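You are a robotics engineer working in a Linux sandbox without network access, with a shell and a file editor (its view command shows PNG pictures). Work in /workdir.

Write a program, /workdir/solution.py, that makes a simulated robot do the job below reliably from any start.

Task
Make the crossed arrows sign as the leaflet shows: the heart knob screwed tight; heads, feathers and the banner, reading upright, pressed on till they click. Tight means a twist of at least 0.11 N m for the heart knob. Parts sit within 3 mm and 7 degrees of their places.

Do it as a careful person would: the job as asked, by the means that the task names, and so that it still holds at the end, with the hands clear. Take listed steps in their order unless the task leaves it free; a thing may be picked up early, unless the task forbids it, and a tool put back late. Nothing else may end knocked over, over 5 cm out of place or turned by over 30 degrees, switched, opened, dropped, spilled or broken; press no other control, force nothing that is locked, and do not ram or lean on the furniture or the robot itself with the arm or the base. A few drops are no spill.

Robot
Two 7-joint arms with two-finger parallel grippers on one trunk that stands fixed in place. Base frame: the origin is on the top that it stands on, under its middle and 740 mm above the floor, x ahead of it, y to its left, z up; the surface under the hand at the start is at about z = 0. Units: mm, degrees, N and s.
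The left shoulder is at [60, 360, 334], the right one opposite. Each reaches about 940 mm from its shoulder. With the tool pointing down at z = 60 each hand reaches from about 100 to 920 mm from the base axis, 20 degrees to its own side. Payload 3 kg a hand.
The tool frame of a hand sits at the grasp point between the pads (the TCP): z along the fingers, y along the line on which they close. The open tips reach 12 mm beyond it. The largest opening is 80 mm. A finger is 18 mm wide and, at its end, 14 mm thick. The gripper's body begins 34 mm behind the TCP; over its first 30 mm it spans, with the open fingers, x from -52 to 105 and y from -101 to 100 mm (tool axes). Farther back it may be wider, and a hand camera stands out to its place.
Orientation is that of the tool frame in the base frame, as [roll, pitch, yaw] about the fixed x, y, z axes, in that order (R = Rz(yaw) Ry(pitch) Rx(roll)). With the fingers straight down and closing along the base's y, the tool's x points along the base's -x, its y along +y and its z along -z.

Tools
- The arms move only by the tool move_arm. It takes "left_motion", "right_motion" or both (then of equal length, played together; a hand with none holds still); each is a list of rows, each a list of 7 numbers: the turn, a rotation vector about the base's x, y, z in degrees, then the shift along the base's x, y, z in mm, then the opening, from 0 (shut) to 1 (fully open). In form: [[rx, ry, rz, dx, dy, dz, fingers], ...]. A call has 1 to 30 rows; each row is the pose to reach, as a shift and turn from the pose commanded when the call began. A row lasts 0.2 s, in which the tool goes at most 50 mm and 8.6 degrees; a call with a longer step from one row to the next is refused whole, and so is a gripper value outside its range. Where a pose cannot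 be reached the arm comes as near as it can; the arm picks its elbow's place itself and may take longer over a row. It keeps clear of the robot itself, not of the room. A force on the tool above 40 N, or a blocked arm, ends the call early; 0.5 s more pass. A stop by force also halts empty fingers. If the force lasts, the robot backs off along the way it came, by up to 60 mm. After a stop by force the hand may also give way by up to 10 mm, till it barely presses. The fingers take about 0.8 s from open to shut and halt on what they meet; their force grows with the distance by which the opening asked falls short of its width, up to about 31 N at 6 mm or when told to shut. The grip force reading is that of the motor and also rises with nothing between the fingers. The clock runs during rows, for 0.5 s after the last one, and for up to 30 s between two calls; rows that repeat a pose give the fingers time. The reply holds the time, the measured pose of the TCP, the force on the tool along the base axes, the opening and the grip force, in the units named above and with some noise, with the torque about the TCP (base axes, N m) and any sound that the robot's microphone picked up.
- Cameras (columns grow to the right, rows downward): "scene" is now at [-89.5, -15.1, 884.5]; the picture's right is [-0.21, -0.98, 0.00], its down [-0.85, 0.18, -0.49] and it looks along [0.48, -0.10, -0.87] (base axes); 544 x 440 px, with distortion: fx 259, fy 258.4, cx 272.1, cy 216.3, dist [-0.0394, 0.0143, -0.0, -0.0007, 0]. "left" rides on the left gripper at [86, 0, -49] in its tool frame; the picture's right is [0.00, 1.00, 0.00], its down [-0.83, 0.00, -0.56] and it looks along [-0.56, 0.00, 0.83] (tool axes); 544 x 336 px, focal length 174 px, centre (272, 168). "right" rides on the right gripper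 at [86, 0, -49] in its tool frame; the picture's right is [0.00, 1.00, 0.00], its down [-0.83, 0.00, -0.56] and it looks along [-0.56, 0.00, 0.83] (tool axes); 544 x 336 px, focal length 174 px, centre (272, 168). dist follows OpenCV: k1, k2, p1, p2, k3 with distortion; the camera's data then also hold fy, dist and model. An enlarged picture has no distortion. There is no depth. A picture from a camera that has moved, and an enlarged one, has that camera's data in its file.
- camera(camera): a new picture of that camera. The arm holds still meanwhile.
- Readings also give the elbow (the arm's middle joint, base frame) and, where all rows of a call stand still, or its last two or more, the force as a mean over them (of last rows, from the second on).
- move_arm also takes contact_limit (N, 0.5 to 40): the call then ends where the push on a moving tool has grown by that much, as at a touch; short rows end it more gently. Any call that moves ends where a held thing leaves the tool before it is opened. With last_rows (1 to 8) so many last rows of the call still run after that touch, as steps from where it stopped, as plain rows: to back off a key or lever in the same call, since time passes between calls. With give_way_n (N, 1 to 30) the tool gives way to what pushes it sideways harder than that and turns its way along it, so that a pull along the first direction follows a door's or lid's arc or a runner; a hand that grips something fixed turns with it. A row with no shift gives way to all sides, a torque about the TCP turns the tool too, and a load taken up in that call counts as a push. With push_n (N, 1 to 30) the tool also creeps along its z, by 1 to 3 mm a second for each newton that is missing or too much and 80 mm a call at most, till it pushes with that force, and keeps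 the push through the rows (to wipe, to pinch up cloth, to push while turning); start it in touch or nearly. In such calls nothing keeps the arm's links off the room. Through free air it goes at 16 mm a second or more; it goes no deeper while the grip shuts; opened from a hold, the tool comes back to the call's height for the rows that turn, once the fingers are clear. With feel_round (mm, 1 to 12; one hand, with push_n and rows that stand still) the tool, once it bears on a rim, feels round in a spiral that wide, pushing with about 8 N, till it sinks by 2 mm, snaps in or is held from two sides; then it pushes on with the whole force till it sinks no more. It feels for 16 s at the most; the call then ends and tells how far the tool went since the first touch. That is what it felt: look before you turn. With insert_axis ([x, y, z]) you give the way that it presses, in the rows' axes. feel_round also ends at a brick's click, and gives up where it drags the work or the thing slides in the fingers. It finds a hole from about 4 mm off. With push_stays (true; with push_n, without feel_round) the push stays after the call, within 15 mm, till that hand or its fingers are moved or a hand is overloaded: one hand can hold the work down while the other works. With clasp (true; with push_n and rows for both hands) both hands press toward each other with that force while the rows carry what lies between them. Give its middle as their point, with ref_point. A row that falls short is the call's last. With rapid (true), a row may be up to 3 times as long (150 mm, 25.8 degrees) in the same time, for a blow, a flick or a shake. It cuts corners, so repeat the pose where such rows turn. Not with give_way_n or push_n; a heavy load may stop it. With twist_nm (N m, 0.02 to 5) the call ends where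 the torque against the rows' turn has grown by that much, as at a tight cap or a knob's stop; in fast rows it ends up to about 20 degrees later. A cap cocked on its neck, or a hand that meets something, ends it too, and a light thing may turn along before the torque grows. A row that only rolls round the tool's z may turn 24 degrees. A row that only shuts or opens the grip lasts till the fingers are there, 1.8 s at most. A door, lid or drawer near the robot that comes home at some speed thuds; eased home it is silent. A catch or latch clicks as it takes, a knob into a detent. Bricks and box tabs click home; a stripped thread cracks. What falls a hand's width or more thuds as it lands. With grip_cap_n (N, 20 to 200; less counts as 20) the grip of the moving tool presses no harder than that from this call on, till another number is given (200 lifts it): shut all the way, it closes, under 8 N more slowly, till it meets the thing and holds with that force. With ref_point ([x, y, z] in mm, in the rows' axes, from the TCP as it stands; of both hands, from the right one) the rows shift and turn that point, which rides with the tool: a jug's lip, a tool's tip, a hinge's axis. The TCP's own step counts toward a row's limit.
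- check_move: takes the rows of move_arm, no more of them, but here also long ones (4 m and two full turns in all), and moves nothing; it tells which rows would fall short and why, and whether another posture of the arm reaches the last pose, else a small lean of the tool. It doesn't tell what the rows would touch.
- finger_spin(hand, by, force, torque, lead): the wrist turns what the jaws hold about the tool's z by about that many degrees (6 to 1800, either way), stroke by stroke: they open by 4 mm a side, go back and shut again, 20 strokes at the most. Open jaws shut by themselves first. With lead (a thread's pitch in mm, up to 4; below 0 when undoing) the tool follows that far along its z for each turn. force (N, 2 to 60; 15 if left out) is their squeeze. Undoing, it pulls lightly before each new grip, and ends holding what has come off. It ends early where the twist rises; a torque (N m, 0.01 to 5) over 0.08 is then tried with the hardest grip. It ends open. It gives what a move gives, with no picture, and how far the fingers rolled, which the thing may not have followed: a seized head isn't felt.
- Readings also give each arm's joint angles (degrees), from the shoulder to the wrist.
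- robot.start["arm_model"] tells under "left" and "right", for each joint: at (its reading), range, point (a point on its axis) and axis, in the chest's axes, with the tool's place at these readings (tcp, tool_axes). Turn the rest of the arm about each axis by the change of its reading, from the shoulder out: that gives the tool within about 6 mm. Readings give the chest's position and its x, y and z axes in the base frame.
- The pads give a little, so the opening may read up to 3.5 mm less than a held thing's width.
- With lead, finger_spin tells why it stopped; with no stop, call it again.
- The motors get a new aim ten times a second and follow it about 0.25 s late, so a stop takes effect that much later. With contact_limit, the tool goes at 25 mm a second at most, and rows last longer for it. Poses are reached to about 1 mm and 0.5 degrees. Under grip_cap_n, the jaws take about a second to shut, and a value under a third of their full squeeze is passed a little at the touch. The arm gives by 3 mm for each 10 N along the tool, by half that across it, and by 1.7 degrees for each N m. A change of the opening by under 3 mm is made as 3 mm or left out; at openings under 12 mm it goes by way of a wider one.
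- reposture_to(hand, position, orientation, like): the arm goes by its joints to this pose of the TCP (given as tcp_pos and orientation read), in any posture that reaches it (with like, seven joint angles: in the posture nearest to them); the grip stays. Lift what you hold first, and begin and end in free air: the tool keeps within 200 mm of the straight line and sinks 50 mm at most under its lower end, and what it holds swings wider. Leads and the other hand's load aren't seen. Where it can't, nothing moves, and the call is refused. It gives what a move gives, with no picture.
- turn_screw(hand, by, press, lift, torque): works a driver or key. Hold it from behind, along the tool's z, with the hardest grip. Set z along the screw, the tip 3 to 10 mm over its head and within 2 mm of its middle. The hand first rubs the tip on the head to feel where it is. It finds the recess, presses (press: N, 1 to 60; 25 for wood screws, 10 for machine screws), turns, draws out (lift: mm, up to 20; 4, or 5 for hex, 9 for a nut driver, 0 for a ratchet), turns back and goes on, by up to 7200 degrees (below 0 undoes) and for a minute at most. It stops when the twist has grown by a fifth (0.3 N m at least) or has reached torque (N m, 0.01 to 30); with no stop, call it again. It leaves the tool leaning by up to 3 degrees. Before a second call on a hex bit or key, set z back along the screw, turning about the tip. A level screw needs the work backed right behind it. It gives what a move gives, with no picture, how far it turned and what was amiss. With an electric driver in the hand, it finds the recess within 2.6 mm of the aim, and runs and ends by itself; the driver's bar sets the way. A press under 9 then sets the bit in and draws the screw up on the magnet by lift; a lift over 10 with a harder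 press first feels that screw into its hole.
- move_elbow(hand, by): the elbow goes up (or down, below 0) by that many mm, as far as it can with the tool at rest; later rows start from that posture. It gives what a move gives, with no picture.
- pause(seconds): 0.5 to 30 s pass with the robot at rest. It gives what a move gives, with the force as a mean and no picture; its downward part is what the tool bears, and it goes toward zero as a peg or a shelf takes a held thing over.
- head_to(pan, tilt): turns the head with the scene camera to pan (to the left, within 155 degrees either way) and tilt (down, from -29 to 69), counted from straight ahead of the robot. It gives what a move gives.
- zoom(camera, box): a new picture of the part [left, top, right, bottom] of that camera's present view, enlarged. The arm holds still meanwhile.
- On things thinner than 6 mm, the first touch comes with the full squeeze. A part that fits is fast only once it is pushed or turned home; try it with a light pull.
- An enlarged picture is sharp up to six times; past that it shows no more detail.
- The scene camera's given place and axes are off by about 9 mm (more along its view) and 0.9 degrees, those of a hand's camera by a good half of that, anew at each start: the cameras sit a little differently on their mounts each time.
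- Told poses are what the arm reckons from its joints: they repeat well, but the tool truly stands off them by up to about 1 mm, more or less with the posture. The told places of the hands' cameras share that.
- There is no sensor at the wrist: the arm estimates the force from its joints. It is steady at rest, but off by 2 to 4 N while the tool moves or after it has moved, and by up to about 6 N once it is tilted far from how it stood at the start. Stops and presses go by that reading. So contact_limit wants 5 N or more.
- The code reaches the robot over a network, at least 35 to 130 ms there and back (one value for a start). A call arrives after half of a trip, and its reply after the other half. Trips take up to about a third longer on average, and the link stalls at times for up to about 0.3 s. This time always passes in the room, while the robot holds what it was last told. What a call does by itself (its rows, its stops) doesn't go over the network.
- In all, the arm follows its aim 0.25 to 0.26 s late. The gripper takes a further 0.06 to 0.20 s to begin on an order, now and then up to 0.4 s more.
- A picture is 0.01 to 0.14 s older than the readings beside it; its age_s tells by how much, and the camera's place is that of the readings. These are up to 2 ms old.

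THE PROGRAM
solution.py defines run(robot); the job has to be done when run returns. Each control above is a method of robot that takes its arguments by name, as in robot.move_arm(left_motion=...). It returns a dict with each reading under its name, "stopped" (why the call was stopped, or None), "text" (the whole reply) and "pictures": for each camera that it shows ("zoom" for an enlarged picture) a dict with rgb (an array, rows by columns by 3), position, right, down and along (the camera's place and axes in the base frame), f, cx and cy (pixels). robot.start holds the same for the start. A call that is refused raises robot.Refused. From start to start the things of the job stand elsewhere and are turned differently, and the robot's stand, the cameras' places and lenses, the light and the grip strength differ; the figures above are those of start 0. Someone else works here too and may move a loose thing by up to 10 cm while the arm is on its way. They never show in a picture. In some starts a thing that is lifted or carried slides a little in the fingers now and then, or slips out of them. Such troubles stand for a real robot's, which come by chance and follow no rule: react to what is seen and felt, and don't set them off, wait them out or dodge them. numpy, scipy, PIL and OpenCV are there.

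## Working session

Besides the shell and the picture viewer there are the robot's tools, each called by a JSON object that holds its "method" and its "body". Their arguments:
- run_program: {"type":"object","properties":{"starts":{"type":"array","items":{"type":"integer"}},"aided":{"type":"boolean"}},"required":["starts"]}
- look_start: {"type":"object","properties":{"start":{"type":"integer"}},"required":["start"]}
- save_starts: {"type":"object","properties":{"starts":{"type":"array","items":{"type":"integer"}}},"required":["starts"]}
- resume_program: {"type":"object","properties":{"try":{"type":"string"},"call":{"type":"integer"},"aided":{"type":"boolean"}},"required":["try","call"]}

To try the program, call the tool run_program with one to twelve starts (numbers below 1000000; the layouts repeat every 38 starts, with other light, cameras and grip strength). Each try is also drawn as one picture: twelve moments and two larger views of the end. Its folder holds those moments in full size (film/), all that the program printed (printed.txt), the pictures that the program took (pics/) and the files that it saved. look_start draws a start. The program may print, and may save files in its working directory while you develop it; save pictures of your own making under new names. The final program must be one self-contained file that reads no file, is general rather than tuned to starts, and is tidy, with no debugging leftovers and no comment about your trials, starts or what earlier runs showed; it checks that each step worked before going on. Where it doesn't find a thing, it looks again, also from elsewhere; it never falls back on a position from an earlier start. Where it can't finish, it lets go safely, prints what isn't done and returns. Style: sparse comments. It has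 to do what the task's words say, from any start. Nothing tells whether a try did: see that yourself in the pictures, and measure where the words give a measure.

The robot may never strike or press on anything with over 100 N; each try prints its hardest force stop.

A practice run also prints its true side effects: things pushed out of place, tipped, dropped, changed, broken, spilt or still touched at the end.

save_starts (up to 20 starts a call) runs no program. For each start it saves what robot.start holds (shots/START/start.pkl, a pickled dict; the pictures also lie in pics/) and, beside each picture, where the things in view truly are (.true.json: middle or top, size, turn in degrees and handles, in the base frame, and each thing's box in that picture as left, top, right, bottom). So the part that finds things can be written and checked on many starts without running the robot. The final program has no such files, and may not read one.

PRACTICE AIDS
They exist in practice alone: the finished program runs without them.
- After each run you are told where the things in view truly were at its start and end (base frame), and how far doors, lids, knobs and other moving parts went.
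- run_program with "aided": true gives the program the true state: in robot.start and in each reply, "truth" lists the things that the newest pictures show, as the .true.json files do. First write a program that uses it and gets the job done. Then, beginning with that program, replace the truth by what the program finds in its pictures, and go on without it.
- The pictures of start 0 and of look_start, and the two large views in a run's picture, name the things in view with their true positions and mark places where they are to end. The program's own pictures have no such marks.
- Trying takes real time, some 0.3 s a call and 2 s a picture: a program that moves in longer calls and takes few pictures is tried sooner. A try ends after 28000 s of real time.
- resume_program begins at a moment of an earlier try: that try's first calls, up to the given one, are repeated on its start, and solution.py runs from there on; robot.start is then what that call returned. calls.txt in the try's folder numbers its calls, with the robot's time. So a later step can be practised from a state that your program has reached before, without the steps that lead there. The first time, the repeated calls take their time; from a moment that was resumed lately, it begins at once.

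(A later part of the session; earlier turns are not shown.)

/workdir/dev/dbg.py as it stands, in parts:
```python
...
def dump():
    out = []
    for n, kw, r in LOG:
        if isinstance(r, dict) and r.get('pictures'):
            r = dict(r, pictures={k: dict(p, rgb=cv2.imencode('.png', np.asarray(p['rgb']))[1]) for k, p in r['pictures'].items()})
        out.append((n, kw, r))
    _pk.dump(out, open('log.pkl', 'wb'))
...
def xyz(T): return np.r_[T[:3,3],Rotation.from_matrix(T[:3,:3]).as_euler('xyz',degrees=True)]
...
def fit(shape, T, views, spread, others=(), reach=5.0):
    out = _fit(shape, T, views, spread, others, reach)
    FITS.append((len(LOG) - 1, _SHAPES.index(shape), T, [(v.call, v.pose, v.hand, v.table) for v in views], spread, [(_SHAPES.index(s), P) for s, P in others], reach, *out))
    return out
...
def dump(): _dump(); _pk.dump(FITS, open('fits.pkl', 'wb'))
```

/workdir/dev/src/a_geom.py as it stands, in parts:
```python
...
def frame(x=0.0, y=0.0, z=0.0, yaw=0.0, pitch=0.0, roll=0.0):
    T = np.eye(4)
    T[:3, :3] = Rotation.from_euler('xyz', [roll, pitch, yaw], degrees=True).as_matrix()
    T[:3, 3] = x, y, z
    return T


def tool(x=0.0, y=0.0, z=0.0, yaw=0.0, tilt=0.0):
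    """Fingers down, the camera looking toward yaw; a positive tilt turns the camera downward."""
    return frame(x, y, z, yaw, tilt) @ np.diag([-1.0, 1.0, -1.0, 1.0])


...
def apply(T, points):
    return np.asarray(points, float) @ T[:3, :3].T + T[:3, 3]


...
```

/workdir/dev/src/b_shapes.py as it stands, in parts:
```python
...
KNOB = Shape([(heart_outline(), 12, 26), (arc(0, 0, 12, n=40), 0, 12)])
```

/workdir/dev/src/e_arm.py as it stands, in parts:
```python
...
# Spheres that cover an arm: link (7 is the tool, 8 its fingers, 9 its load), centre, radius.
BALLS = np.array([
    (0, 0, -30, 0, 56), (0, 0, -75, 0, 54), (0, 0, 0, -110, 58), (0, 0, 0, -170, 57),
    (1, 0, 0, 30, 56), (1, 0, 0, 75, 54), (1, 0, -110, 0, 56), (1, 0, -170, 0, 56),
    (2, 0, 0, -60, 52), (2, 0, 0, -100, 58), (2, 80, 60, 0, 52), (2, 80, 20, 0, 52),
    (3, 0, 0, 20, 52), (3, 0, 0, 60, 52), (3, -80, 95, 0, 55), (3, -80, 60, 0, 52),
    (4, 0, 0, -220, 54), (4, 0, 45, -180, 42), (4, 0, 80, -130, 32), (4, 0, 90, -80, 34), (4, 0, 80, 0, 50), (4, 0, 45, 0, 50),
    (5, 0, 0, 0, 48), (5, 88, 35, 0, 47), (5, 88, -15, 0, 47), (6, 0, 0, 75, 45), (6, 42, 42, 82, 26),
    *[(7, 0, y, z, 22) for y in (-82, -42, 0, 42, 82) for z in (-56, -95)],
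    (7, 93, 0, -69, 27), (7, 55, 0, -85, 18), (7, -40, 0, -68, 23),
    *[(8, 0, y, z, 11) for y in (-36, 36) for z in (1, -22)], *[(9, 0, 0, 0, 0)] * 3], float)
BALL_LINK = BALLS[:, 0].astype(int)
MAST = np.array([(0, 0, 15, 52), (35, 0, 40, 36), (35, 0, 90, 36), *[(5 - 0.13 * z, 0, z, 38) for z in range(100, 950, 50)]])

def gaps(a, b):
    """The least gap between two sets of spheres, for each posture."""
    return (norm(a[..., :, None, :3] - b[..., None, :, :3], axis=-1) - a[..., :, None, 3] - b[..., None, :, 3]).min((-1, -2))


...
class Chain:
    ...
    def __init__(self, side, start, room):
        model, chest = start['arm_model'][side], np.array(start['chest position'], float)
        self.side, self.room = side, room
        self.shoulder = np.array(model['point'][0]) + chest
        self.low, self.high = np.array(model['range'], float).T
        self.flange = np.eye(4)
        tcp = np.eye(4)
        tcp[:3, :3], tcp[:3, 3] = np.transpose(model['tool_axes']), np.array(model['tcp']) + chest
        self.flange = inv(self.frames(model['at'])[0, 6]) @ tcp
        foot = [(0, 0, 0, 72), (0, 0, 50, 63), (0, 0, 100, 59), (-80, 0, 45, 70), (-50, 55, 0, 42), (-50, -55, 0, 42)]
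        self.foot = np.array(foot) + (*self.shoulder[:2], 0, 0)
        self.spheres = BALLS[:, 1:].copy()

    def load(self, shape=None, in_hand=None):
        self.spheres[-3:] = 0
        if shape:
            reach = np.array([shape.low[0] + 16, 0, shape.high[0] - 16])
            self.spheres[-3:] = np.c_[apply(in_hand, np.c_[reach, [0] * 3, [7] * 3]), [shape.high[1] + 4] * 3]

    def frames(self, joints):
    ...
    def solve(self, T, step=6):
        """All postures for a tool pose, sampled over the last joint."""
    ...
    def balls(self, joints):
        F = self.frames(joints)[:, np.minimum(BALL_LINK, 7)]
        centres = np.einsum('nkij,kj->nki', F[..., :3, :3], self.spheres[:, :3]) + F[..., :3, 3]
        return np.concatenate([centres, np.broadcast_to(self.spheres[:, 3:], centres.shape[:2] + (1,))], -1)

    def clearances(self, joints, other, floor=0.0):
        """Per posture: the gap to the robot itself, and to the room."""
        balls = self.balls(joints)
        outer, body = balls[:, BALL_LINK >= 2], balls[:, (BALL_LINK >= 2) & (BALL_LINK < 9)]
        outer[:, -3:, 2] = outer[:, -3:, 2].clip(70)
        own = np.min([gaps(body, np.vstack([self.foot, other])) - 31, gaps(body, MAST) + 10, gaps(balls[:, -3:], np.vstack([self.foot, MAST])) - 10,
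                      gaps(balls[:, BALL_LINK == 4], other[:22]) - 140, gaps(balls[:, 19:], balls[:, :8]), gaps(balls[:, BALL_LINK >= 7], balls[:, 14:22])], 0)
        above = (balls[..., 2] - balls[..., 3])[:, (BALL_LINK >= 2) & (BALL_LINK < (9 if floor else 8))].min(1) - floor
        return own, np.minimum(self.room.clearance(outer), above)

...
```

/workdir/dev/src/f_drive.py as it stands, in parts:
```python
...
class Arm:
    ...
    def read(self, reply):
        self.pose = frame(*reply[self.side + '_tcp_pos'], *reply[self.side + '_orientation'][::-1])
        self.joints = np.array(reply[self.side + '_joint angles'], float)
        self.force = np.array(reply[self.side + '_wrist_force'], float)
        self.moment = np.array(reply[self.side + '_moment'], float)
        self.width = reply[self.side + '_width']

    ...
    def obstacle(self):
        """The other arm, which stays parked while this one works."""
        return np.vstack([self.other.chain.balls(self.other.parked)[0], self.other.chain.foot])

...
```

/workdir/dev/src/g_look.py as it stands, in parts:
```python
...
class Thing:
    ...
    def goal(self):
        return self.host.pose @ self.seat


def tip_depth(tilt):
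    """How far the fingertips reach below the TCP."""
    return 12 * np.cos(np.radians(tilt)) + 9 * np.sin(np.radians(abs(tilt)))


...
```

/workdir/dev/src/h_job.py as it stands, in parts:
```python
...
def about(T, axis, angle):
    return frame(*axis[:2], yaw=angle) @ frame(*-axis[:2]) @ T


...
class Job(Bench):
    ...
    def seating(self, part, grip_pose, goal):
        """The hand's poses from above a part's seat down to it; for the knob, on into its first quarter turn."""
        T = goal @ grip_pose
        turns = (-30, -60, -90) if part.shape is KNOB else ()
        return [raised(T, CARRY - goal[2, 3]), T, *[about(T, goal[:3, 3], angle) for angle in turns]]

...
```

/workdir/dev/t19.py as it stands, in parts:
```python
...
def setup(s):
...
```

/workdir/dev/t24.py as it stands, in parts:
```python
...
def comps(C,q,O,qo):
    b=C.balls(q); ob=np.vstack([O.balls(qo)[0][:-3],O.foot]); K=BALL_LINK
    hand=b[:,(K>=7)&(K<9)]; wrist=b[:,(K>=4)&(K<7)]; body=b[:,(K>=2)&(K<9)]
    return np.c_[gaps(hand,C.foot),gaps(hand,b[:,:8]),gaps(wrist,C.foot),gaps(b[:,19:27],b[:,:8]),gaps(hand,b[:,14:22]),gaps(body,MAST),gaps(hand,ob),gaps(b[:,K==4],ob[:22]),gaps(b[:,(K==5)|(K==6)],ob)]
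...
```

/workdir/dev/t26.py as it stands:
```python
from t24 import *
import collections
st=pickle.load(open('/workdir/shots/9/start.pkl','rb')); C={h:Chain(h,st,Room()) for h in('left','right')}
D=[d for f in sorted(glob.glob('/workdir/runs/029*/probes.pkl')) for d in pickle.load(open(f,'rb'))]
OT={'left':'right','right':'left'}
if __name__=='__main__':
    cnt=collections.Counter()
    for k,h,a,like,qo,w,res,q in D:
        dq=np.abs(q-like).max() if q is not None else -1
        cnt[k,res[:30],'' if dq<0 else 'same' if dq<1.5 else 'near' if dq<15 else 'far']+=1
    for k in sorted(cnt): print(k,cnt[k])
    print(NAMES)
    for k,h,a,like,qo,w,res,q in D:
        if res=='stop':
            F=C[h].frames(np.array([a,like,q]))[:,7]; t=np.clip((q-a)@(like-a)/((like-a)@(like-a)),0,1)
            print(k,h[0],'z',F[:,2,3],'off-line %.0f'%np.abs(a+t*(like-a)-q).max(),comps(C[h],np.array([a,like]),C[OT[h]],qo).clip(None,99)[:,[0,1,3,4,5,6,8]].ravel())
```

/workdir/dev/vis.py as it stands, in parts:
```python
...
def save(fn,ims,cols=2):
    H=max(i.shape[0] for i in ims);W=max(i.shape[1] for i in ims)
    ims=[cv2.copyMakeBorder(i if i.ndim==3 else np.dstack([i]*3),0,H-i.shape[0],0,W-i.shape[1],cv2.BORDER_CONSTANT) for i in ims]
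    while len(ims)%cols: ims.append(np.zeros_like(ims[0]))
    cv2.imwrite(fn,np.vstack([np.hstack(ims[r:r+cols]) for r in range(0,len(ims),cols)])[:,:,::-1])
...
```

```bash
cd /workdir/dev; cat > t27.py <<'EOF'
from t26 import *
rows=[]
for k,h,a,like,qo,w,res,q in D:
    c=comps(C[h],np.array([a,like,like if q is None else q]),C[OT[h]],qo)
    slack=np.minimum(like-C[h].low,C[h].high-like).min()
    rows.append(np.r_['ABC'.index(k),{'ok':0,'stop':2}.get(res,1),-1 if q is None else np.abs(q-like).max(),slack,np.abs(a-like).max(),w,c[0],c[1],c[2]])
R=np.array(rows); np.save('/tmp/R.npy',R)
EOF
python3 t27.py; cat > t28.py <<'EOF'
import numpy as np
np.set_printoptions(precision=1,suppress=True,linewidth=200)
R=np.load('/tmp/R.npy'); N='hand-foot hand-l1 wrist-foot wrist-l1 hand-fore mast hand-other fore-other wrist-other'.split()
A,Lk,Q=R[:,6:15],R[:,15:24],R[:,24:33]; safe=np.array([55,50,60,45,35,25,55,150,60])
print('dq pct',np.percentile(R[R[:,1]==0,2],[10,25,50,75,90,97]))
for j,n in enumerate(N):
    others=(np.delete(Lk,j,1)>np.delete(safe,j)).all(1)&(R[:,3]>3); out=[]
    lo={7:80}.get(j,-15)
    for a in np.arange(lo,lo+75,5):
        m=others&(Lk[:,j]>=a)&(Lk[:,j]<a+5)
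        if m.sum()>3: out.append('%d:%d%%/%d(dq%.0f)'%(a,100*(R[m,1]==1).mean(),m.sum(),np.median(R[m&(R[:,1]==0),2]) if (m&(R[:,1]==0)).any() else -1))
    print(n,' '.join(out)); print('    accepted min',np.sort(Q[R[:,1]==0,j])[[0,2,5,20,50]])
m=(Lk>safe).all(1); print('all safe',m.sum(),(R[m,1]==1).mean(),np.percentile(R[m&(R[:,1]==0),2],[25,50,75,90]))
for a,b in((1,2),(2,3),(3,5),(5,10),(10,20),(20,99)):
    m=(Lk>safe-15).all(1)&(R[:,3]>=a)&(R[:,3]<b); print('slack',a,b,m.sum(),'%.2f'%(R[m,1]==1).mean(),np.percentile(R[m&(R[:,1]==0),2],[25,50,75,90]))
EOF
python3 t28.py
```

```text
dq pct [ 0.5  1.   2.   3.7  5.9 10.1]
hand-foot 25:81%/38(dq2) 30:48%/97(dq2) 35:33%/165(dq3) 40:11%/227(dq3) 45:4%/161(dq3) 50:0%/4(dq7)
    accepted min [24.  24.8 26.1 28.  30. ]
hand-l1 35:37%/8(dq4) 40:33%/15(dq3) 45:0%/5(dq6) 50:0%/4(dq4) 55:0%/5(dq2)
    accepted min [20.4 22.6 24.7 28.7 32.3]
wrist-foot 
    accepted min [43.7 47.9 50.6 53.9 58.4]
wrist-l1 5:95%/270(dq9) 10:91%/298(dq5) 15:60%/358(dq3) 20:27%/375(dq2) 25:8%/344(dq2) 30:2%/41(dq2) 35:0%/13(dq4) 40:0%/7(dq1) 45:0%/4(dq2) 50:0%/5(dq3) 55:0%/8(dq4)
    accepted min [ 4.1  6.4  8.6 12.5 15.7]
hand-fore 40:0%/59(dq2) 45:0%/28(dq2) 50:0%/14(dq2) 55:0%/5(dq4)
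    accepted min [41.2 41.2 41.2 41.2 41.3]
mast -15:16%/239(dq2) -10:10%/317(dq2) -5:9%/341(dq2) 0:6%/292(dq2) 5:8%/348(dq2) 10:0%/17(dq3) 15:35%/14(dq1) 20:20%/5(dq5) 25:0%/5(dq3) 40:0%/4(dq1)
    accepted min [-38.8 -26.2 -22.3 -18.4 -14.3]
hand-other 25:100%/5(dq-1) 30:61%/13(dq2) 35:81%/11(dq0) 40:53%/26(dq1) 45:28%/7(dq1)
    accepted min [22.6 25.5 29.7 34.9 40.8]
fore-other 85:0%/9(dq1) 90:0%/23(dq2) 95:10%/30(dq2) 100:17%/23(dq2) 105:11%/43(dq2) 110:24%/37(dq2) 115:31%/41(dq2) 120:27%/65(dq2) 125:27%/85(dq1) 130:18%/108(dq1) 135:66%/15(dq1) 140:0%/9(dq3) 145:20%/5(dq2) 150:0%/4(dq3)
    accepted min [86.7 86.9 87.8 90.2 93.8]
wrist-other 
    accepted min [23.4 25.7 26.4 27.7 29.9]
all safe 159 0.0 [1.4 2.3 4.1 6.9]
slack 1 2 142 0.23 [1.1 2.1 4.2 6.3]
slack 2 3 157 0.19 [1.5 3.1 4.5 7.8]
slack 3 5 254 0.20 [1.2 2.5 4.3 7.4]
slack 5 10 499 0.27 [1.2 2.6 4.8 8. ]
slack 10 20 313 0.18 [1.5 3.  5.2 8.5]
slack 20 99 171 0.22 [0.7 1.3 2.3 3.3]
```

```bash
cd /workdir/dev; cat > t29.py <<'EOF'
from t26 import *
for k,h,a,like,qo,w,res,q in D:
    if res=='stop' and k!='B':
        F=C[h].frames(np.array([a,like,q]))[:,7]
        if F[2,2,3]>24:
            c=comps(C[h],a+np.linspace(0,1,11)[:,None]*(like-a),C[OT[h]],qo)
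            print(h[0],a,like,q,c[:,3].min().round(),comps(C[h],q[None],C[OT[h]],qo)[0,3].round())
ok=np.array([q for k,h,a,like,qo,w,res,q in D if res=='ok' and k=='A']); print(np.percentile(ok[:,3],[50,75,90,97,100]))
EOF
python3 t29.py | sed 's/\. / /g; s/\.\]/]/g; s/  */ /g' | cut -c1-150
```

```text
r [ 59 24 -65 163 -116 -11 -164] [ 30 17 -52 165 -113 -11 -162] [ 46 20 -59 164 -112 -10 -164] 19.0 15.0
r [-124 -13 78 165 -124 -15 -55] [-125 10 63 169 -122 6 -81] [-126 -8 77 165 -126 -11 -58] 28.0 33.0
r [ 18 8 -90 172 127 20 32] [ 27 -5 -109 166 150 5 7] [ 19 6 -93 171 131 17 27] 24.0 27.0
r [ 54 -3 -96 168 133 -14 120] [ 63 5 -109 169 138 -7 95] [ 52 -2 -94 168 135 -13 115] 23.0 19.0
r [ 114 -14 -102 166 140 -21 45] [ 139 -4 -119 170 143 -7 54] [ 126 -8 -107 170 137 -12 58] 25.0 21.0
r [ 76 7 -42 167 145 12 -152] [ 51 -6 -27 171 140 9 -161] [ 76 6 -42 167 144 13 -152] 22.0 28.0
r [ 56 14 -56 165 -123 -4 -175] [ 83 37 -74 162 -115 -19 -151] [ 57 15 -56 165 -122 -5 -174] 20.0 19.0
r [ 120 10 -152 172 -141 -16 -91] [ 119 10 -150 170 -141 -17 -87] [ 120 10 -152 172 -141 -16 -91] 16.0 16.0
r [ -64 10 117 168 -157 -9 102] [ -71 8 118 169 -151 -12 82] [ -64 10 117 168 -158 -10 101] 14.0 14.0
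r [-72 59 67 162 -70 61 66] [-62 40 61 163 -62 44 52] [-68 49 65 163 -63 52 57] 19.0 19.0
r [ -57 -2 63 164 -151 -14 -75] [ -49 0 54 165 -158 -12 -70] [ -56 -2 60 165 -150 -13 -77] 17.0 17.0
r [-109 -34 97 162 -121 -14 -161] [-113 -18 101 166 -134 1 -166] [-108 -33 97 162 -121 -14 -161] 27.0 27.0
r [-150 -20 112 163 -121 -5 -173] [-153 -22 110 163 -124 -8 -165] [-150 -20 111 163 -121 -5 -172] 24.0 23.0
r [ 2 10 -95 166 -132 -16 -82] [ -20 8 -68 166 -135 -12 -63] [ 1 10 -94 166 -132 -16 -82] 23.0 25.0
r [ 129 43 -59 154 -131 -25 -99] [ 123 36 -58 162 -108 -20 -125] [ 128 37 -61 159 -119 -21 -113] 26.0 44.0
r [ 49 11 65 169 125 -12 -57] [ 67 11 38 162 144 -11 -86] [ 59 10 47 165 135 -10 -75] 49.0 76.0
r [ 104 10 -57 166 -138 -12 -78] [ 85 6 -42 169 -138 -7 -81] [ 103 10 -56 166 -137 -12 -79] 26.0 30.0
r [-128 4 147 167 -134 -11 88] [-112 7 126 167 -136 -9 89] [-126 6 143 168 -132 -10 85] 25.0 31.0
r [ -29 11 21 168 135 10 -188] [ -30 15 20 165 142 9 -197] [ -28 11 20 168 136 10 -188] 75.0 77.0
r [ -64 22 -0 164 -119 -14 -196] [ -86 28 21 163 -126 -3 -186] [ -72 24 11 162 -128 -9 -179] 62.0 62.0
r [ 25 22 -73 162 -120 -24 -21] [ 1 7 -48 166 -127 -5 -40] [ 17 17 -65 163 -122 -18 -27] 24.0 26.0
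r [ 54 17 -66 167 -141 -16 -78] [ 43 20 -59 166 -134 -17 -77] [ 52 17 -64 167 -140 -16 -78] 25.0 27.0
r [ -80 -19 124 165 -114 -6 -167] [ -52 -34 105 162 -115 -20 -152] [ -81 -19 125 165 -114 -6 -167] 16.0 15.0
r [ 86 13 -80 166 -135 -20 -8] [ 61 12 -60 165 -129 -13 -16] [ 84 13 -79 166 -133 -20 -8] 24.0 25.0
[164 169 171 172 174]
```

```bash
cd /workdir/dev; cat > t30.py <<'EOF'
from t26 import *
np.set_printoptions(precision=1,suppress=True,linewidth=200)
# spheres: link(-1 foot, -2 mast), xyz, r
S=np.vstack([BALLS[BALL_LINK<9],np.c_[np.full(6,-1),C['right'].foot-(*C['right'].shoulder[:2],0,0)],np.c_[np.full(len(MAST),-2),MAST]]); K=S[:,0].astype(int)
X=[]
for k,h,a,like,qo,w,res,q in D:
    if res=='ok': X.append((h,q,qo,w,1))
    elif res!='stop': X.append((h,like,qo,w,0))
y=np.array([x[4] for x in X]); W=np.array([x[3] for x in X]); n=len(X)
def fr(h,q):
    F=C[h].frames(q)[0]; return np.concatenate([F,F[7:8],[np.eye(4)],[frame(*C[h].shoulder[:2])]])
F=np.array([fr(h,q) for h,q,qo,w,_ in X])[:,K]; G=np.array([fr(OT[h],qo) for h,q,qo,w,_ in X])[:,K]
I=np.arange(len(S)); 
pairs=[(i,j,0) for i in I for j in I if (K[i]>=4 and K[j] in(-1,0,1) and i>=17)]+[(i,j,1) for i in I for j in I if K[i]>=1 and K[j]==-2]+[(i,j,2) for i in I for j in I if K[i]>=2 and K[j] in(-1,0,1,2,3)]
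P=np.array(pairs)
def world(c):
    c=np.tile(c,(n,1,1)); f=K==8; c[:,f,1]=np.sign(S[f,2])*(np.abs(c[:,f,1])-36+W[:,None]/2+7)
    return np.einsum('nkij,nkj->nki',F[...,:3,:3],c)+F[...,:3,3],np.einsum('nkij,nkj->nki',G[...,:3,:3],c)+G[...,:3,3]
off0=np.array([30.,-15,38])
A,B=world(S[:,1:4]); near=np.zeros((n,24),int)
for s in range(0,n,500):
    sl=slice(s,s+500); other=np.where((P[:,2]==2)[None,:,None],B[sl][:,P[:,1]],A[sl][:,P[:,1]])
    d=norm(A[sl][:,P[:,0]]-other,axis=-1)-S[P[:,0],4]-S[P[:,1],4]-off0[P[:,2]]
    near[sl]=np.argsort(d,1)[:,:24]
a,b,cl=P[near].transpose(2,0,1); N=np.arange(n)[:,None]
def ev(p,grad=True):
    c=S[:,1:4]+p[:-3].reshape(-1,4)[:,:3]; r=S[:,4]+p[:-3].reshape(-1,4)[:,3]; off=off0+p[-3:]
    A,B=world(c); v=A[N,a]-np.where((cl==2)[...,None],B[N,b],A[N,b]); L=norm(v,axis=-1); d=L-r[a]-r[b]-off[cl]
    if not grad: return d.min(1),d.argmin(1)
    t=1.0; m=d.min(1,keepdims=True); w=np.exp(-(d-m)/t); g=m[:,0]-t*np.log(w.sum(1)); w/=w.sum(1,keepdims=True)
    s=1/(1+np.exp(-np.clip(g/2.0,-40,40))); pr=0.01+0.985*s; like=np.where(y,pr,1-pr)
    dg=-(np.where(y,1,-1)*0.985*s*(1-s)/2.0)/like; w=w*dg[:,None]; u=v/L[...,None]*w[...,None]
    gr=np.zeros((len(S),4)); Rb=np.where((cl==2)[...,None,None],G[N,b][...,:3,:3],F[N,b][...,:3,:3])
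    np.add.at(gr[:,:3],a,np.einsum('nkji,nkj->nki',F[N,a][...,:3,:3],u)); np.add.at(gr[:,:3],b,-np.einsum('nkji,nkj->nki',Rb,u))
    np.add.at(gr[:,3],a,-w); np.add.at(gr[:,3],b,-w); go=-np.bincount(cl.ravel(),w.ravel(),3)
    sig=np.r_[np.tile([5,5,5,4.],len(S)),20,20,20]
    return -np.log(like).sum()+((p/sig)**2).sum()/2,np.r_[gr.ravel(),go]+p/sig**2
p=np.zeros(len(S)*4+3); g,_=ev(p,False); print('before',((g>0)!=y).mean())
res=optimize.minimize(ev,p,jac=True,method='L-BFGS-B',options=dict(maxiter=150)); p=res.x; g,am=ev(p,False); print('after',((g>0)!=y).mean(),'off',off0+p[-3:])
for lo,hi in((-99,-8),(-8,-4),(-4,-2),(-2,0),(0,2),(2,4),(4,8),(8,15),(15,99)):
    m=(g>=lo)&(g<hi); print(lo,hi,m.sum(),'accepted %.3f'%y[m].mean())
ai,bi,ci=a[np.arange(n),am],b[np.arange(n),am],cl[np.arange(n),am]
cnt=collections.Counter(zip(K[ai][g<3].tolist(),K[bi][g<3].tolist(),ci[g<3].tolist())); print(cnt.most_common(14))
S2=S.copy(); S2[:,1:]+=p[:-3].reshape(-1,4); pickle.dump((S2,off0+p[-3:],g,y),open('/tmp/fit.pkl','wb'))
for i in I:
    if np.abs(S2[i]-S[i]).max()>4: print(S[i].astype(int),S2[i,1:].round().astype(int))
bad=np.where((g>8)&(y==0))[0]
for i in bad[:12]: print(X[i][0],X[i][1].round(),g[i].round(),K[ai[i]],K[bi[i]],ci[i])
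EOF
time python3 t30.py
```

```text
before 0.2847641461168526
after 0.09260206691906273 off [ 28.  -17.   29.3]
-99 -8 1584 accepted 0.006
-8 -4 1008 accepted 0.026
-4 -2 556 accepted 0.144
-2 0 589 accepted 0.384
0 2 540 accepted 0.648
2 4 609 accepted 0.872
4 8 1213 accepted 0.951
8 15 1438 accepted 0.960
15 99 2205 accepted 0.919
[((7, -1, 0), 1960), ((5, 0, 0), 541), ((4, 0, 0), 510), ((4, 1, 0), 470), ((5, 1, 0), 387), ((7, -1, 2), 332), ((7, -2, 1), 98), ((7, 0, 0), 85), ((3, -2, 1), 75), ((4, -2, 1), 70), ((8, -1, 2), 19), ((5, -2, 1), 15), ((8, -1, 0), 12), ((2, -2, 1), 8)]
[  0   0 -75   0  54] [ -2 -77 -17  53]
[   0    0    0 -110   58] [ -10  -12 -108   52]
[   0    0    0 -170   57] [ -13   -3 -176   59]
[ 1  0  0 30 56] [-5 -1 33 58]
[ 1  0  0 75 54] [  2 -11  82  49]
[ 2 80 20  0 52] [89 22  4 59]
[ 3  0  0 60 52] [25  6 92 62]
[  3 -80  95   0  55] [-78  96  -6  50]
[  3 -80  60   0  52] [-83  65 -11  48]
[   4    0    0 -220   54] [ -20  -31 -200   51]
[  4   0  90 -80  34] [ -1  77 -71  36]
[ 4  0 80  0 50] [-4 81 -7 46]
[ 5  0  0  0 48] [ 7  2 10 53]
[ 5 88 35  0 47] [86 39  0 38]
[  5  88 -15   0  47] [ 88 -10  -1  40]
[ 6 42 42 82 26] [33 31 83 16]
[  7   0 -82 -56  22] [  0 -78 -52  25]
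[  7   0 -82 -95  22] [   3  -74 -105   26]
[  7   0  42 -56  22] [  9  45 -46  28]
[  7   0  82 -56  22] [  2  80 -52  24]
[  7  93   0 -69  27] [ 91   0 -74  20]
[  7 -40   0 -68  23] [-30  -2 -58  27]
[  8   0 -36   1  11] [  7 -32   3  12]
[ 8  0 36  1 11] [-6 39  5 18]
[-1  0  0 50 63] [ 6  7 69 68]
[ -1   0   0 100  59] [  5   6 126  69]
[ -1 -50  55   0  42] [-52  59  -3  43]
[ -1 -50 -55   0  42] [-53 -48  -2  37]
[-2 35  0 90 36] [45 -4 84 33]
[ -2  -8   0 100  38] [ 3 -4 96 44]
[ -2 -14   0 150  38] [-16  -7 153  42]
[ -2 -21   0 200  38] [-25  -5 202  38]
[ -2 -27   0 250  38] [-35   1 247  42]
[ -2 -34   0 300  38] [-38  -1 299  34]
[ -2 -40   0 350  38] [-32   0 351  37]
[ -2 -47   0 400  38] [-46  -7 405  34]
[ -2 -53   0 450  38] [-56  -4 447  36]
[ -2 -60   0 500  38] [-64  14 500  38]
right [-107.  -24.  100.  173.  123.   23.   73.] 10.0 5 1 0
right [120.  17.  -4. 169. 115.   5. 113.] 16.0 4 -2 1
left [ 86.  50. -22.  85.  22.  50.  43.] 23.0 3 -2 1
left [ 75.  58. -10.  70.  13.  56.  36.] 34.0 3 -2 1
left [ 92.  38. -24. 103.  19.  43.  74.] 19.0 3 -2 1
left [ 35.  30.  57. 132. -43.  51.  -0.] 22.0 7 -2 1
left [ 26.  36.  67. 131. -41.  62.  21.] 35.0 7 -2 1
left [ 56.  35.  32. 128. -44.  34.  -7.] 32.0 7 -1 2
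left [ 51.  38.  36. 129. -52.  28.  82.] 25.0 7 -1 2
left [ 91.  35.  -3. 129. -15.   2.  25.] 9.0 7 -1 2
left [ 84.  34.   4. 127. -16.  14.  34.] 14.0 7 -1 2
left [ 57.  33.  19. 110.  28.  41.  71.] 21.0 8 -1 2
real	1m8.461s
user	1m20.314s
sys	0m2.971s
```

```bash
cd /workdir/dev; cat > t31.py <<'EOF'
from t26 import *
np.set_printoptions(precision=1,suppress=True,linewidth=200)
S2,off,g,y=pickle.load(open('/tmp/fit.pkl','rb'))
X=[]
for k,h,a,like,qo,w,res,q in D:
    if res=='ok': X.append((h,q,qo,w,1,k,a))
    elif res!='stop': X.append((h,like,qo,w,0,k,a))
idx=[i for i in range(len(X)) if g[i]>7]
print(collections.Counter((str(X[i][5]),X[i][0],X[i][4]) for i in idx))
idx=[i for i in idx if X[i][5]=='B']; yy=y[idx]
Q=np.array([X[i][1] for i in idx]); Bl=C['left'].balls(Q)[:,:-3]; O=np.array([np.vstack([C['right'].balls(X[i][2])[0][:-3],C['right'].foot]) for i in idx])
Dm=norm(Bl[:,:,None,:3]-O[:,None,:,:3],axis=-1); feats={}
for i in range(Dm.shape[1]):
    for j in range(Dm.shape[2]): feats['d',i,j]=Dm[:,i,j]
    for ax in range(3): feats['p',i,ax]=Bl[:,i,ax]; feats['-p',i,ax]=-Bl[:,i,ax]
    for j in range(len(MAST)): feats['m',i,j]=norm(Bl[:,i,:3]-MAST[j,:3],axis=1)
for j in range(7): feats['q',j]=Q[:,j]; feats['-q',j]=-Q[:,j]
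left=np.ones(len(idx),bool)
for rnd in range(4):
    best=[]
    for k,f in feats.items():
        o=np.argsort(f[left]); s=np.cumsum(np.where(yy[left][o]==0,1,-1)); best.append((s.max(),k,f[left][o][s.argmax()],s.argmax()+1))
    best.sort(key=lambda b:-b[0]); print('refused left',(yy[left]==0).sum(),'of',left.sum(),[(int(b[0]),b[1],round(b[2]),int(b[3])) for b in best[:5]])
    left&=feats[best[0][1]]>best[0][2]
EOF
python3 t31.py
```

```text
Counter({('A', 'right', 1): 1594, ('B', 'left', 1): 1136, ('C', 'right', 1): 557, ('C', 'left', 1): 413, ('B', 'left', 0): 193, ('C', 'left', 0): 40, ('A', 'right', 0): 9, ('C', 'right', 0): 2})
refused left 193 of 1329 [(59, ('d', 22, 10), 419, 111), (59, ('d', 22, 15), 508, 119), (57, ('d', 22, 14), 509, 141), (55, ('d', 22, 11), 436, 99), (52, ('d', 22, 12), 460, 108)]
refused left 108 of 1218 [(11, ('d', 22, 5), 166, 13), (8, ('m', 22, 8), 144, 30), (7, ('m', 13, 19), 363, 19), (6, ('m', 13, 18), 319, 8), (6, ('d', 16, 12), 420, 12)]
refused left 96 of 1205 [(8, ('m', 22, 8), 144, 30), (7, ('m', 13, 19), 363, 19), (6, ('m', 13, 18), 319, 8), (4, ('d', 16, 14), 502, 4), (4, ('d', 16, 16), 535, 6)]
refused left 77 of 1175 [(5, ('m', 13, 18), 319, 5), (5, ('m', 13, 19), 361, 5), (4, ('d', 16, 14), 502, 4), (4, ('d', 16, 16), 535, 6), (3, ('d', 11, 17), 685, 5)]
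```

```bash
cd /workdir/dev; cat > t32.py <<'EOF'
from t26 import *
np.set_printoptions(precision=1,suppress=True,linewidth=200)
S2,off,g,y=pickle.load(open('/tmp/fit.pkl','rb')); K=S2[:,0].astype(int)
def balls(h,q):
    F=C[h].frames(q)[:,np.minimum(K[K>=0],7)]; c=np.einsum('nkij,kj->nki',F[...,:3,:3],S2[K>=0,1:4])+F[...,:3,3]
    return np.concatenate([c,np.broadcast_to(S2[K>=0,4:],c.shape[:2]+(1,))],-1)
Kp=K[K>=0]; rows=[]
for k,h,a,like,qo,w,res,q in D:
    if k!='A' or q is None: continue
    blocked=res=='stop' and C[h].frames(q)[0,7,2,3]>24
    if res=='stop' and not blocked: continue
    path=a+np.linspace(0,1,7)[:,None]*((like if blocked else q)-a); b=balls(h,path)
    rows.append((blocked,gaps(b[:,17:27],b[:,:8]).min()-off[0],gaps(b[:,17:27],b[:,:8])[[0,-1]].min()-off[0],path[:,3].max(),np.abs(path[:,4]).max(),np.abs(a-like).max()))
R=np.array(rows)
for lo,hi in((-99,-8),(-8,-4),(-4,0),(0,4),(4,8),(8,12),(12,20),(20,40),(40,999)):
    m=(R[:,1]>=lo)&(R[:,1]<hi); print(lo,hi,m.sum(),int(R[m,0].sum()))
print(R[R[:,0]>0])
EOF
python3 t32.py; grep -c blocked ../runs/029*/printed.txt
```

```text
-99 -8 1 0
-8 -4 12 1
-4 0 213 6
0 4 458 11
4 8 430 2
8 12 228 0
12 20 293 0
20 40 577 0
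40 999 958 2
[[  1.    2.3   3.1 164.5 115.5  28.6]
 [  1.    1.5   2.1 168.6 124.3  25.9]
 [  1.   -2.4  -1.3 171.8 149.7  25.5]
 [  1.    2.5   3.3 169.4 137.9  24.8]
 [  1.    2.7   3.3 170.  142.9  24.9]
 [  1.    1.4   1.4 171.2 145.1  24.9]
 [  1.    1.5   1.5 165.3 123.3  27. ]
 [  1.   -5.   -5.  172.4 141.2   3.4]
 [  1.    0.5   0.5 168.9 157.   20.3]
 [  1.   -0.9  -0.9 162.6  69.6  19. ]
 [  1.   -1.1  -0.4 164.7 158.4   8.6]
 [  1.   -0.5  -0.5 165.6 133.9  15.1]
 [  1.    2.9   2.9 162.9 124.2   7.9]
 [  1.   -0.7   0.4 166.4 135.2  26.9]
 [  1.    7.3   7.3 161.9 130.7  26. ]
 [  1.    2.    2.  167.4 136.4  20.7]
 [  1.   68.2  68.2 168.1 142.1   8.4]
 [  1.   52.7  52.7 163.8 125.9  22.3]
 [  1.    5.7   6.1 166.1 126.5  24.9]
 [  1.    1.7   2.  167.3 141.4  10.9]
 [  1.   -1.9  -0.3 164.6 114.7  28.4]
 [  1.    1.7   2.7 165.9 134.6  25.2]]
../runs/029_start123/printed.txt:2
../runs/029_start161/printed.txt:4
../runs/029_start199/printed.txt:2
../runs/029_start47/printed.txt:8
../runs/029_start85/printed.txt:4
../runs/029_start9/printed.txt:4
```

```bash
cd /workdir/dev; sed -e 's/pr=0.01+0.985\*s/top=np.where(LEFT,0.86,0.988); pr=0.005+top*s/; s/np.where(y,1,-1)\*0.985\*s/np.where(y,1,-1)*top*s/; s/^def fr(h,q)/LEFT=np.array([x[0]=="left" for x in X])\ndef fr(h,q)/; s/np.tile(\[5,5,5,4.\]/np.tile([3,3,3,2.5]/' t30.py > t33.py; cat >> t33.py <<'EOF'
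print('right only',((g>0)!=y)[~LEFT].mean())
for lo,hi in((-99,-4),(-4,0),(0,2),(2,4),(4,6),(6,8),(8,15),(15,99)):
    m=(g>=lo)&(g<hi)&~LEFT; print(lo,hi,m.sum(),'accepted %.3f'%y[m].mean())
for k in sorted(set(K)): print(k,[tuple(r) for r in S2[K==k,1:].round().astype(int).tolist()])
EOF
python3 t33.py | grep -v "^\[\|^left\|^right \["
```

```text
before 0.2847641461168526
after 0.0995600122787271 off [ 27.  -16.4  27.2]
-99 -8 1511 accepted 0.003
-8 -4 958 accepted 0.017
-4 -2 533 accepted 0.116
-2 0 547 accepted 0.364
0 2 556 accepted 0.635
2 4 556 accepted 0.849
4 8 1049 accepted 0.940
8 15 1442 accepted 0.943
15 99 2576 accepted 0.899
right only 0.07103360272224585
-99 -4 2272 accepted 0.006
-4 0 958 accepted 0.238
0 2 482 accepted 0.660
2 4 484 accepted 0.880
4 6 476 accepted 0.952
6 8 379 accepted 0.987
8 15 952 accepted 0.993
15 99 1030 accepted 0.998
-2 [(0, 0, 15, 52), (35, -1, 41, 37), (30, 1, 88, 34), (-6, -4, 100, 40), (-15, -2, 149, 37), (-20, -1, 198, 39), (-30, -4, 248, 39), (-35, 0, 300, 37), (-42, 0, 350, 37), (-49, 5, 402, 43), (-59, -6, 450, 37), (-64, -1, 500, 35), (-68, -1, 550, 37), (-73, 0, 600, 38), (-80, 0, 650, 38), (-86, 0, 700, 38), (-92, 0, 750, 38), (-99, 0, 800, 38), (-106, 0, 850, 38), (-112, 0, 900, 38)]
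-1 [(0, 1, 0, 71), (6, 7, 59, 67), (5, 6, 122, 69), (-78, 0, 46, 69), (-50, 56, 0, 43), (-52, -50, -2, 38)]
0 [(-1, -30, 0, 56), (-2, -76, -14, 53), (-9, -9, -109, 54), (-1, -2, -171, 57)]
1 [(-4, 0, 31, 58), (2, -8, 80, 48), (0, -110, 0, 56), (0, -170, 0, 56)]
2 [(0, 0, -60, 52), (0, 0, -100, 58), (80, 58, -1, 50), (86, 21, 3, 57)]
3 [(0, 0, 20, 52), (0, -1, 65, 55), (-79, 95, -2, 53), (-80, 62, -5, 50)]
4 [(-2, -3, -219, 54), (-1, 44, -180, 41), (0, 77, -128, 29), (-2, 78, -76, 38), (-3, 77, -3, 47), (-2, 45, -1, 49)]
5 [(2, 1, 3, 48), (86, 38, 0, 41), (87, -14, -1, 44)]
6 [(3, -1, 75, 47), (35, 33, 83, 18)]
7 [(0, -79, -50, 27), (2, -76, -101, 26), (0, -42, -56, 22), (0, -42, -95, 22), (0, 0, -56, 22), (0, 0, -95, 22), (0, 42, -56, 22), (0, 42, -95, 22), (2, 80, -53, 26), (2, 81, -97, 24), (91, 0, -73, 22), (55, 0, -85, 18), (-33, -2, -58, 25)]
8 [(4, -34, 1, 12), (0, -36, -22, 11), (-2, 38, 3, 14), (0, 36, -22, 11)]
```

```bash
cd /workdir/dev; python3 - <<'EOF'
import re
s=open('src/e_arm.py').read()
a=s.index('BALLS = np.array(['); b=s.index('BALL_LINK =')
s=s[:a]+'''BALLS = np.array([
    (0, -1, -30, 0, 56), (0, -2, -76, -14, 53), (0, -9, -9, -109, 54), (0, -1, -2, -171, 57),
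    (1, -4, 0, 31, 58), (1, 2, -8, 80, 48), (1, 0, -110, 0, 56), (1, 0, -170, 0, 56),
    (2, 0, 0, -60, 52), (2, 0, 0, -100, 58), (2, 80, 60, 0, 52), (2, 86, 21, 3, 57),
    (3, 0, 0, 20, 52), (3, 0, 0, 65, 55), (3, -80, 95, 0, 54), (3, -80, 62, -5, 50),
    (4, -2, -3, -219, 54), (4, -1, 44, -180, 41), (4, 0, 77, -128, 29), (4, -2, 78, -76, 38), (4, -3, 77, -3, 47), (4, -2, 45, -1, 49),
    (5, 2, 1, 3, 48), (5, 86, 38, 0, 41), (5, 87, -14, -1, 44), (6, 3, -1, 75, 47), (6, 35, 33, 83, 20),
    (7, 0, -79, -50, 27), (7, 2, -76, -101, 26), (7, 2, 80, -53, 26), (7, 2, 81, -97, 24),
    *[(7, 0, y, z, 22) for y in (-42, 0, 42) for z in (-56, -95)],
    (7, 91, 0, -72, 24), (7, 55, 0, -85, 18), (7, -33, -2, -58, 25),
    *[(8, 0, y, z, 12) for y in (-36, 36) for z in (1, -22)], *[(9, 0, 0, 0, 0)] * 3], float)
'''+s[b:]
s=s.replace("foot = [(0, 0, 0, 72), (0, 0, 50, 63), (0, 0, 100, 59), (-80, 0, 45, 70), (-50, 55, 0, 42), (-50, -55, 0, 42)]","foot = [(0, 1, 0, 71), (6, 7, 59, 67), (5, 6, 122, 69), (-78, 0, 46, 69), (-50, 56, 0, 43), (-52, -50, -2, 38)]")
a=s.index("        own = np.min(["); b=s.index("        above =")
s=s[:a]+'''        own = np.min([gaps(body, np.vstack([self.foot, other])) - 27, gaps(body, MAST) + 10, gaps(balls[:, 17:-3], balls[:, :8]) - 27,
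                      gaps(balls[:, -3:], np.vstack([self.foot, MAST])) - 10, gaps(balls[:, BALL_LINK >= 7], balls[:, 14:22])], 0)
'''+s[b:]
open('src/e_arm.py','w').write(s)
EOF
cat > t34.py <<'EOF'
from t19 import *
b,T=setup(9); R,L=b.arms
def ok(arm,T,th=6):
    q=arm.chain.solve(T)
    if not len(q): return q
    own,room=arm.chain.clearances(q,arm.obstacle()); sl=np.minimum(q-arm.chain.low,arm.chain.high-q).min(1)
    return q[(own>th)&(sl>3)&(room>8)]
for arm in (R,L):
  for bear in (-70,-40,0,45,85):
    out=[]
    for tilt in (-20,-10,0,15,30):
        best=[(999,0),(999,0)]
        for yaw in range(0,360,15):
            last=None
            for r in range(260,100,-6):
                P=frame(60,-360,yaw=bear)@tool(r,0,10+tip_depth(tilt),yaw,tilt)
                if len(ok(arm,P)): last=P,r
                elif last is not None or r<200: break
            if last:
                f=min(norm(apply(last[0],[(0,s*47,12)])[0,:2]-(60,-360)) for s in(1,-1))
                best=[min(best[0],(last[1],yaw)),min(best[1],(int(f),yaw))]
        out.append('t%d: %d@%d f%d@%d'%(tilt,*best[0],*best[1]))
    print(arm.side,bear,' | '.join(out),flush=True)
EOF
time python3 t34.py
```

```text
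right -70 t-20: 128@150 f108@150 | t-10: 140@150 f121@135 | t0: 146@150 f129@150 | t15: 158@45 f126@45 | t30: 152@45 f115@300
right -40 t-20: 134@150 f108@135 | t-10: 146@150 f121@135 | t0: 152@150 f134@135 | t15: 164@45 f132@45 | t30: 152@45 f118@45
right 0 t-20: 140@150 f119@135 | t-10: 152@150 f127@135 | t0: 158@150 f140@135 | t15: 170@45 f138@45 | t30: 158@45 f123@45
right 45 t-20: 140@150 f119@150 | t-10: 152@150 f132@150 | t0: 164@150 f146@135 | t15: 176@45 f143@45 | t30: 164@45 f129@45
right 85 t-20: 140@150 f119@150 | t-10: 152@150 f132@150 | t0: 158@150 f140@150 | t15: 170@315 f138@315 | t30: 158@315 f123@315
left -70 t-20: 999@0 f999@0 | t-10: 999@0 f999@0 | t0: 999@0 f999@0 | t15: 999@0 f999@0 | t30: 999@0 f999@0
left -40 t-20: 999@0 f999@0 | t-10: 999@0 f999@0 | t0: 999@0 f999@0 | t15: 999@0 f999@0 | t30: 212@135 f186@135
left 0 t-20: 140@150 f119@150 | t-10: 152@150 f127@135 | t0: 170@135 f140@135 | t15: 170@45 f138@45 | t30: 158@45 f123@45
left 45 t-20: 140@150 f119@150 | t-10: 152@150 f132@150 | t0: 170@150 f146@135 | t15: 176@45 f143@45 | t30: 164@45 f129@45
left 85 t-20: 140@150 f119@150 | t-10: 152@150 f132@150 | t0: 170@150 f152@45 | t15: 170@315 f138@315 | t30: 158@315 f123@315
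real	1m32.365s
user	1m30.098s
sys	0m0.129s
```

```bash
cd /workdir/dev; cat > t35.py <<'EOF'
from t19 import *
def plain(arm,T,th):
    q=arm.chain.solve(T,3)
    q=q[(np.abs(q[:,2])<th)&(np.abs(q[:,4])<th+10)]
    if not len(q): return -99
    own,room=arm.chain.clearances(q,arm.obstacle()); sl=np.minimum(q-arm.chain.low,arm.chain.high-q).min(1)
    return np.min([own,room-5,3*sl-5],0).max()
for s in range(38):
    b,T=setup(s); out=[]
    for p in b.parts:
        G=p.goal(); best=[]
        for arm in b.arms:
            v=-99
            for g in p.grips:
                if g.mounts:
                    P=b.seating(p,g.pose,G)
                    if p.shape is KNOB: P+=[about(P[1],G[:3,3],a) for a in(-135,-180)]
                    v=max(v,min(plain(arm,X,8) for X in P))
            best.append(v)
        out.append('%3d/%-3d'%tuple(np.clip(best,-99,40))); p.pose=G
    print('%2d'%s,'%16s'%xyz(b.sign.pose)[[0,1,5]].astype(int),' '.join(out).replace('-99','  x').replace(' 40','  .').replace('40 ','.  '),flush=True)
EOF
time python3 t35.py
```

```text
 0    [332 -38 -87]   ./.     ./.    39/39    ./.     ./.     ./.    20/.     ./.  
 1    [364 -92 -90]   ./.     ./.     ./.     ./.     ./.     ./.    11/.    28/.  
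 2 [ 342 -309  -91]   7/.    15/.     x/37   14/.    24/.     x/.     x/24    x/6  
 3 [ 381 -510  -85]   ./  x  35/  x  24/  x   ./  x  39/  x   x/  x  19/  x   x/  x
 4    [325 -47 -88]   ./.     ./.    39/39    ./.     ./.     ./.    14/.    35/.  
 5    [368   0   3]   ./.     ./.    39/.     ./.     ./.     ./.     ./.     ./.  
 6    [374 -13 -84]   ./.     ./.     ./.     ./.     ./.     ./.     ./.     ./.  
 7 [ 325 -470  -89]  17/  x   3/  x   x/  x  27/  x   9/  x   x/  x   x/  x   x/  x
 8 [ 366 -307 -169]  24/.    24/.     2/35    x/.    32/.    33/.     x/.    20/.  
 9    [254  21 -91]   ./.     ./.     ./38    ./.     ./39    ./5    26/.    16/13 
10    [363 -62 -94]   ./.     ./.    39/39    ./.     ./.     ./.    22/.     ./.  
11 [ 339 -441  -87]  18/23    6/  x   x/  x  28/  x  13/  x   x/15    x/  x   x/  x
12    [314  -1 -92]   ./.     ./.     ./39    ./.     ./.     ./31   31/.     ./.  
13    [360  11   3]   ./.     ./.     ./.     ./.     ./.     ./.     ./.     ./.  
14    [391  -8 -92]   ./.     ./.     ./37    ./.     ./.     ./.     ./.     ./.  
15 [ 356 -336  -88]  16/.    17/.     x/36   24/  x  26/.     x/.     x/28    x/1  
16 [ 349 -422   10]   0/  x  21/28    x/  x  13/.     x/20    x/  x  32/  x  28/  x
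17    [351 -36 -88]   ./.     ./.    39/.     ./.     ./.     ./.    27/.     ./.  
18    [263 -32  78]   ./.     ./.     ./39    ./31    7/.    28/.     ./.     ./.  
19 [ 344 -394 -104]   8/.    13/.     x/  x  16/  x  23/.     x/.     x/  x   x/0  
20 [ 374 -434  -87]  34/  x  24/  x   8/  x   ./  x  31/  x   x/.     x/  x   x/  x
21    [366 -37   0]   ./.     ./.    39/.     ./.     ./.    32/.     ./.     ./.  
22    [385  15  89]   ./.     ./.     ./37    ./.     ./.     ./.     ./.   -12/-10
23 [ 390 -304  -86]  34/.    38/.    15/37    ./  x   ./.     x/.     x/.     x/.  
24 [ 365 -462  -89]  34/  x  22/  x   7/  x   ./  x  28/  x   x/  x   x/  x   x/  x
25    [373   9 -96]   ./.     ./.     ./36    ./.     ./.     ./.     ./.     ./.  
26    [240 -80  -4]   ./.    24/.    13/37    ./.    29/.     x/.     7/.     x/.  
27 [ 361 -124  -96]   ./.     ./.    39/39    ./.     ./.     ./.     0/.    19/.  
28 [ 330 -417   -8]   5/  x   7/30    x/  x  13/.     x/24    x/  x  16/  x   6/  x
29    [340  -8 173]   ./.     ./.     ./37   37/.     ./.     ./.     ./.     ./.  
30 [ 317 -328   18]   x/.     0/.     x/37    1/.     x/6     x/10   10/.     2/  x
31    [322 -35 -87]   ./.     ./.    39/38    ./.     ./.     ./.    18/.    39/.  
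32 [ 203 -113  170]  16/.     4/.     x/37    x/.     x/.    26/.    10/.    38/.  
33 [ 338 -236  -88]  12/.    26/.     0/36   18/.    36/.     x/.     x/.     x/.  
34 [ 295 -353  139]   x/.     x/33    x/23    x/-24   x/  x   3/.     x/.     6/.  
35 [ 320 -247  -88]   2/.    15/.     x/36    8/.    25/.     x/.     x/21    x/23 
36 [ 202   88 -167]   ./16    ./26    ./0    35/23    ./36    ./  x  21/  x  39/  x
37    [333   9  -8]   ./.     ./.     ./37    ./.     ./33    ./.     ./.     ./.  
real	0m31.898s
user	0m31.160s
sys	0m0.195s
```

```bash
cd /workdir/dev; cat > t36.py <<'EOF'
from t26 import *
np.set_printoptions(precision=0,suppress=True,linewidth=200)
S2,off,g,y=pickle.load(open('/tmp/fit.pkl','rb'))
X=[d for d in D if d[6]!='stop']; rows=[]
for d,gg in zip(X,g):
    k,h,a,like,qo,w,res,q=d
    if h=='left' and gg>8:
        F=C[h].frames(like)[0]; rows.append(np.r_[res!='ok',F[7,:3,3],F[4,:3,3],F[3,:3,3],like,qo[:4]])
R=np.array(rows); print('parked',np.unique((R[:,17:21]/10).round(),axis=0)*10)
def table(xi,yi,xs,ys,name):
    print(name,'cols',xs)
    for y0,y1 in zip(ys,ys[1:]):
        print('%5d'%y0,' '.join(('%3d/%-3d'%(R[m,0].sum(),m.sum()) if m.any() else '   .   ') for x0,x1 in zip(xs,xs[1:]) for m in [(R[:,xi]>=x0)&(R[:,xi]<x1)&(R[:,yi]>=y0)&(R[:,yi]<y1)]))
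table(4,5,range(0,440,40),range(-360,200,40),'wrist x,y')
table(7,8,range(0,440,40),range(-40,400,40),'elbow x,y')
EOF
python3 t36.py
```

```text
parked [[-120.  -10.   50.  120.]
 [ -70.   -0.    0.  120.]
 [ -70.   -0.   10.  120.]
 [ -60.   -0.  -10.  120.]
 [ -60.   -0.   -0.  120.]
 [ -50.   -0.  -10.  120.]
 [ -10.  -10.  -60.  120.]]
wrist x,y cols range(0, 440, 40)
 -360    .       .       .       .       .      0/1     0/3      .       .       .   
 -320    .       .       .       .       .      4/6     9/26   19/25    0/10     .   
 -280    .       .       .       .       .      5/11   21/71   43/58    0/12     .   
 -240    .       .       .       .      0/2     7/26   26/63   14/47    0/2      .   
 -200    .      0/3     0/1     1/3     2/35    6/64    7/69    0/6     0/1      .   
 -160   0/1     0/3     0/16    2/60    4/58    2/57    0/54    0/7     0/2      .   
 -120    .      2/13    4/90    0/102   0/65    0/32    0/10    0/3     0/3      .   
  -80   0/3    22/41   18/113   0/120   0/55    0/6     0/3     0/4     0/1      .   
  -40    .     18/22   22/84    0/38    0/43    0/1      .       .       .       .   
    0    .      9/17   28/76    1/83    0/22    0/6      .       .       .       .   
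   40   0/3     6/7    14/58    0/22    0/4     0/7      .       .       .       .   
   80   1/3     3/16    3/43    1/11    0/2     0/3     0/2      .       .       .   
  120   0/1     2/5     0/6     1/1     0/1     1/2      .       .       .       .   
elbow x,y cols range(0, 440, 40)
  -40    .       .       .       .       .       .       .       .       .       .   
    0    .       .      1/2      .       .       .       .       .       .       .   
   40   0/6     4/52   41/96   21/90   19/48    1/3      .       .       .       .   
   80   5/163   6/68    4/41    9/49   27/56   18/37    7/16     .       .       .   
  120   3/57    3/19    2/27    6/47   11/62    1/36    1/24    1/8      .       .   
  160  10/35   10/38    9/37    8/44    9/58    6/63    0/52    0/24    1/9      .   
  200   4/32   24/45   10/36    2/28    0/27    0/13    0/29    0/46    0/26    0/3  
  240   1/16    3/19    3/9     0/3     0/14    0/12    0/6     1/11    0/14    0/8  
  280   0/3      .       .      0/1      .       .      0/1     0/2     0/2     1/3  
  320    .       .       .       .       .       .      0/3      .       .       .   
```

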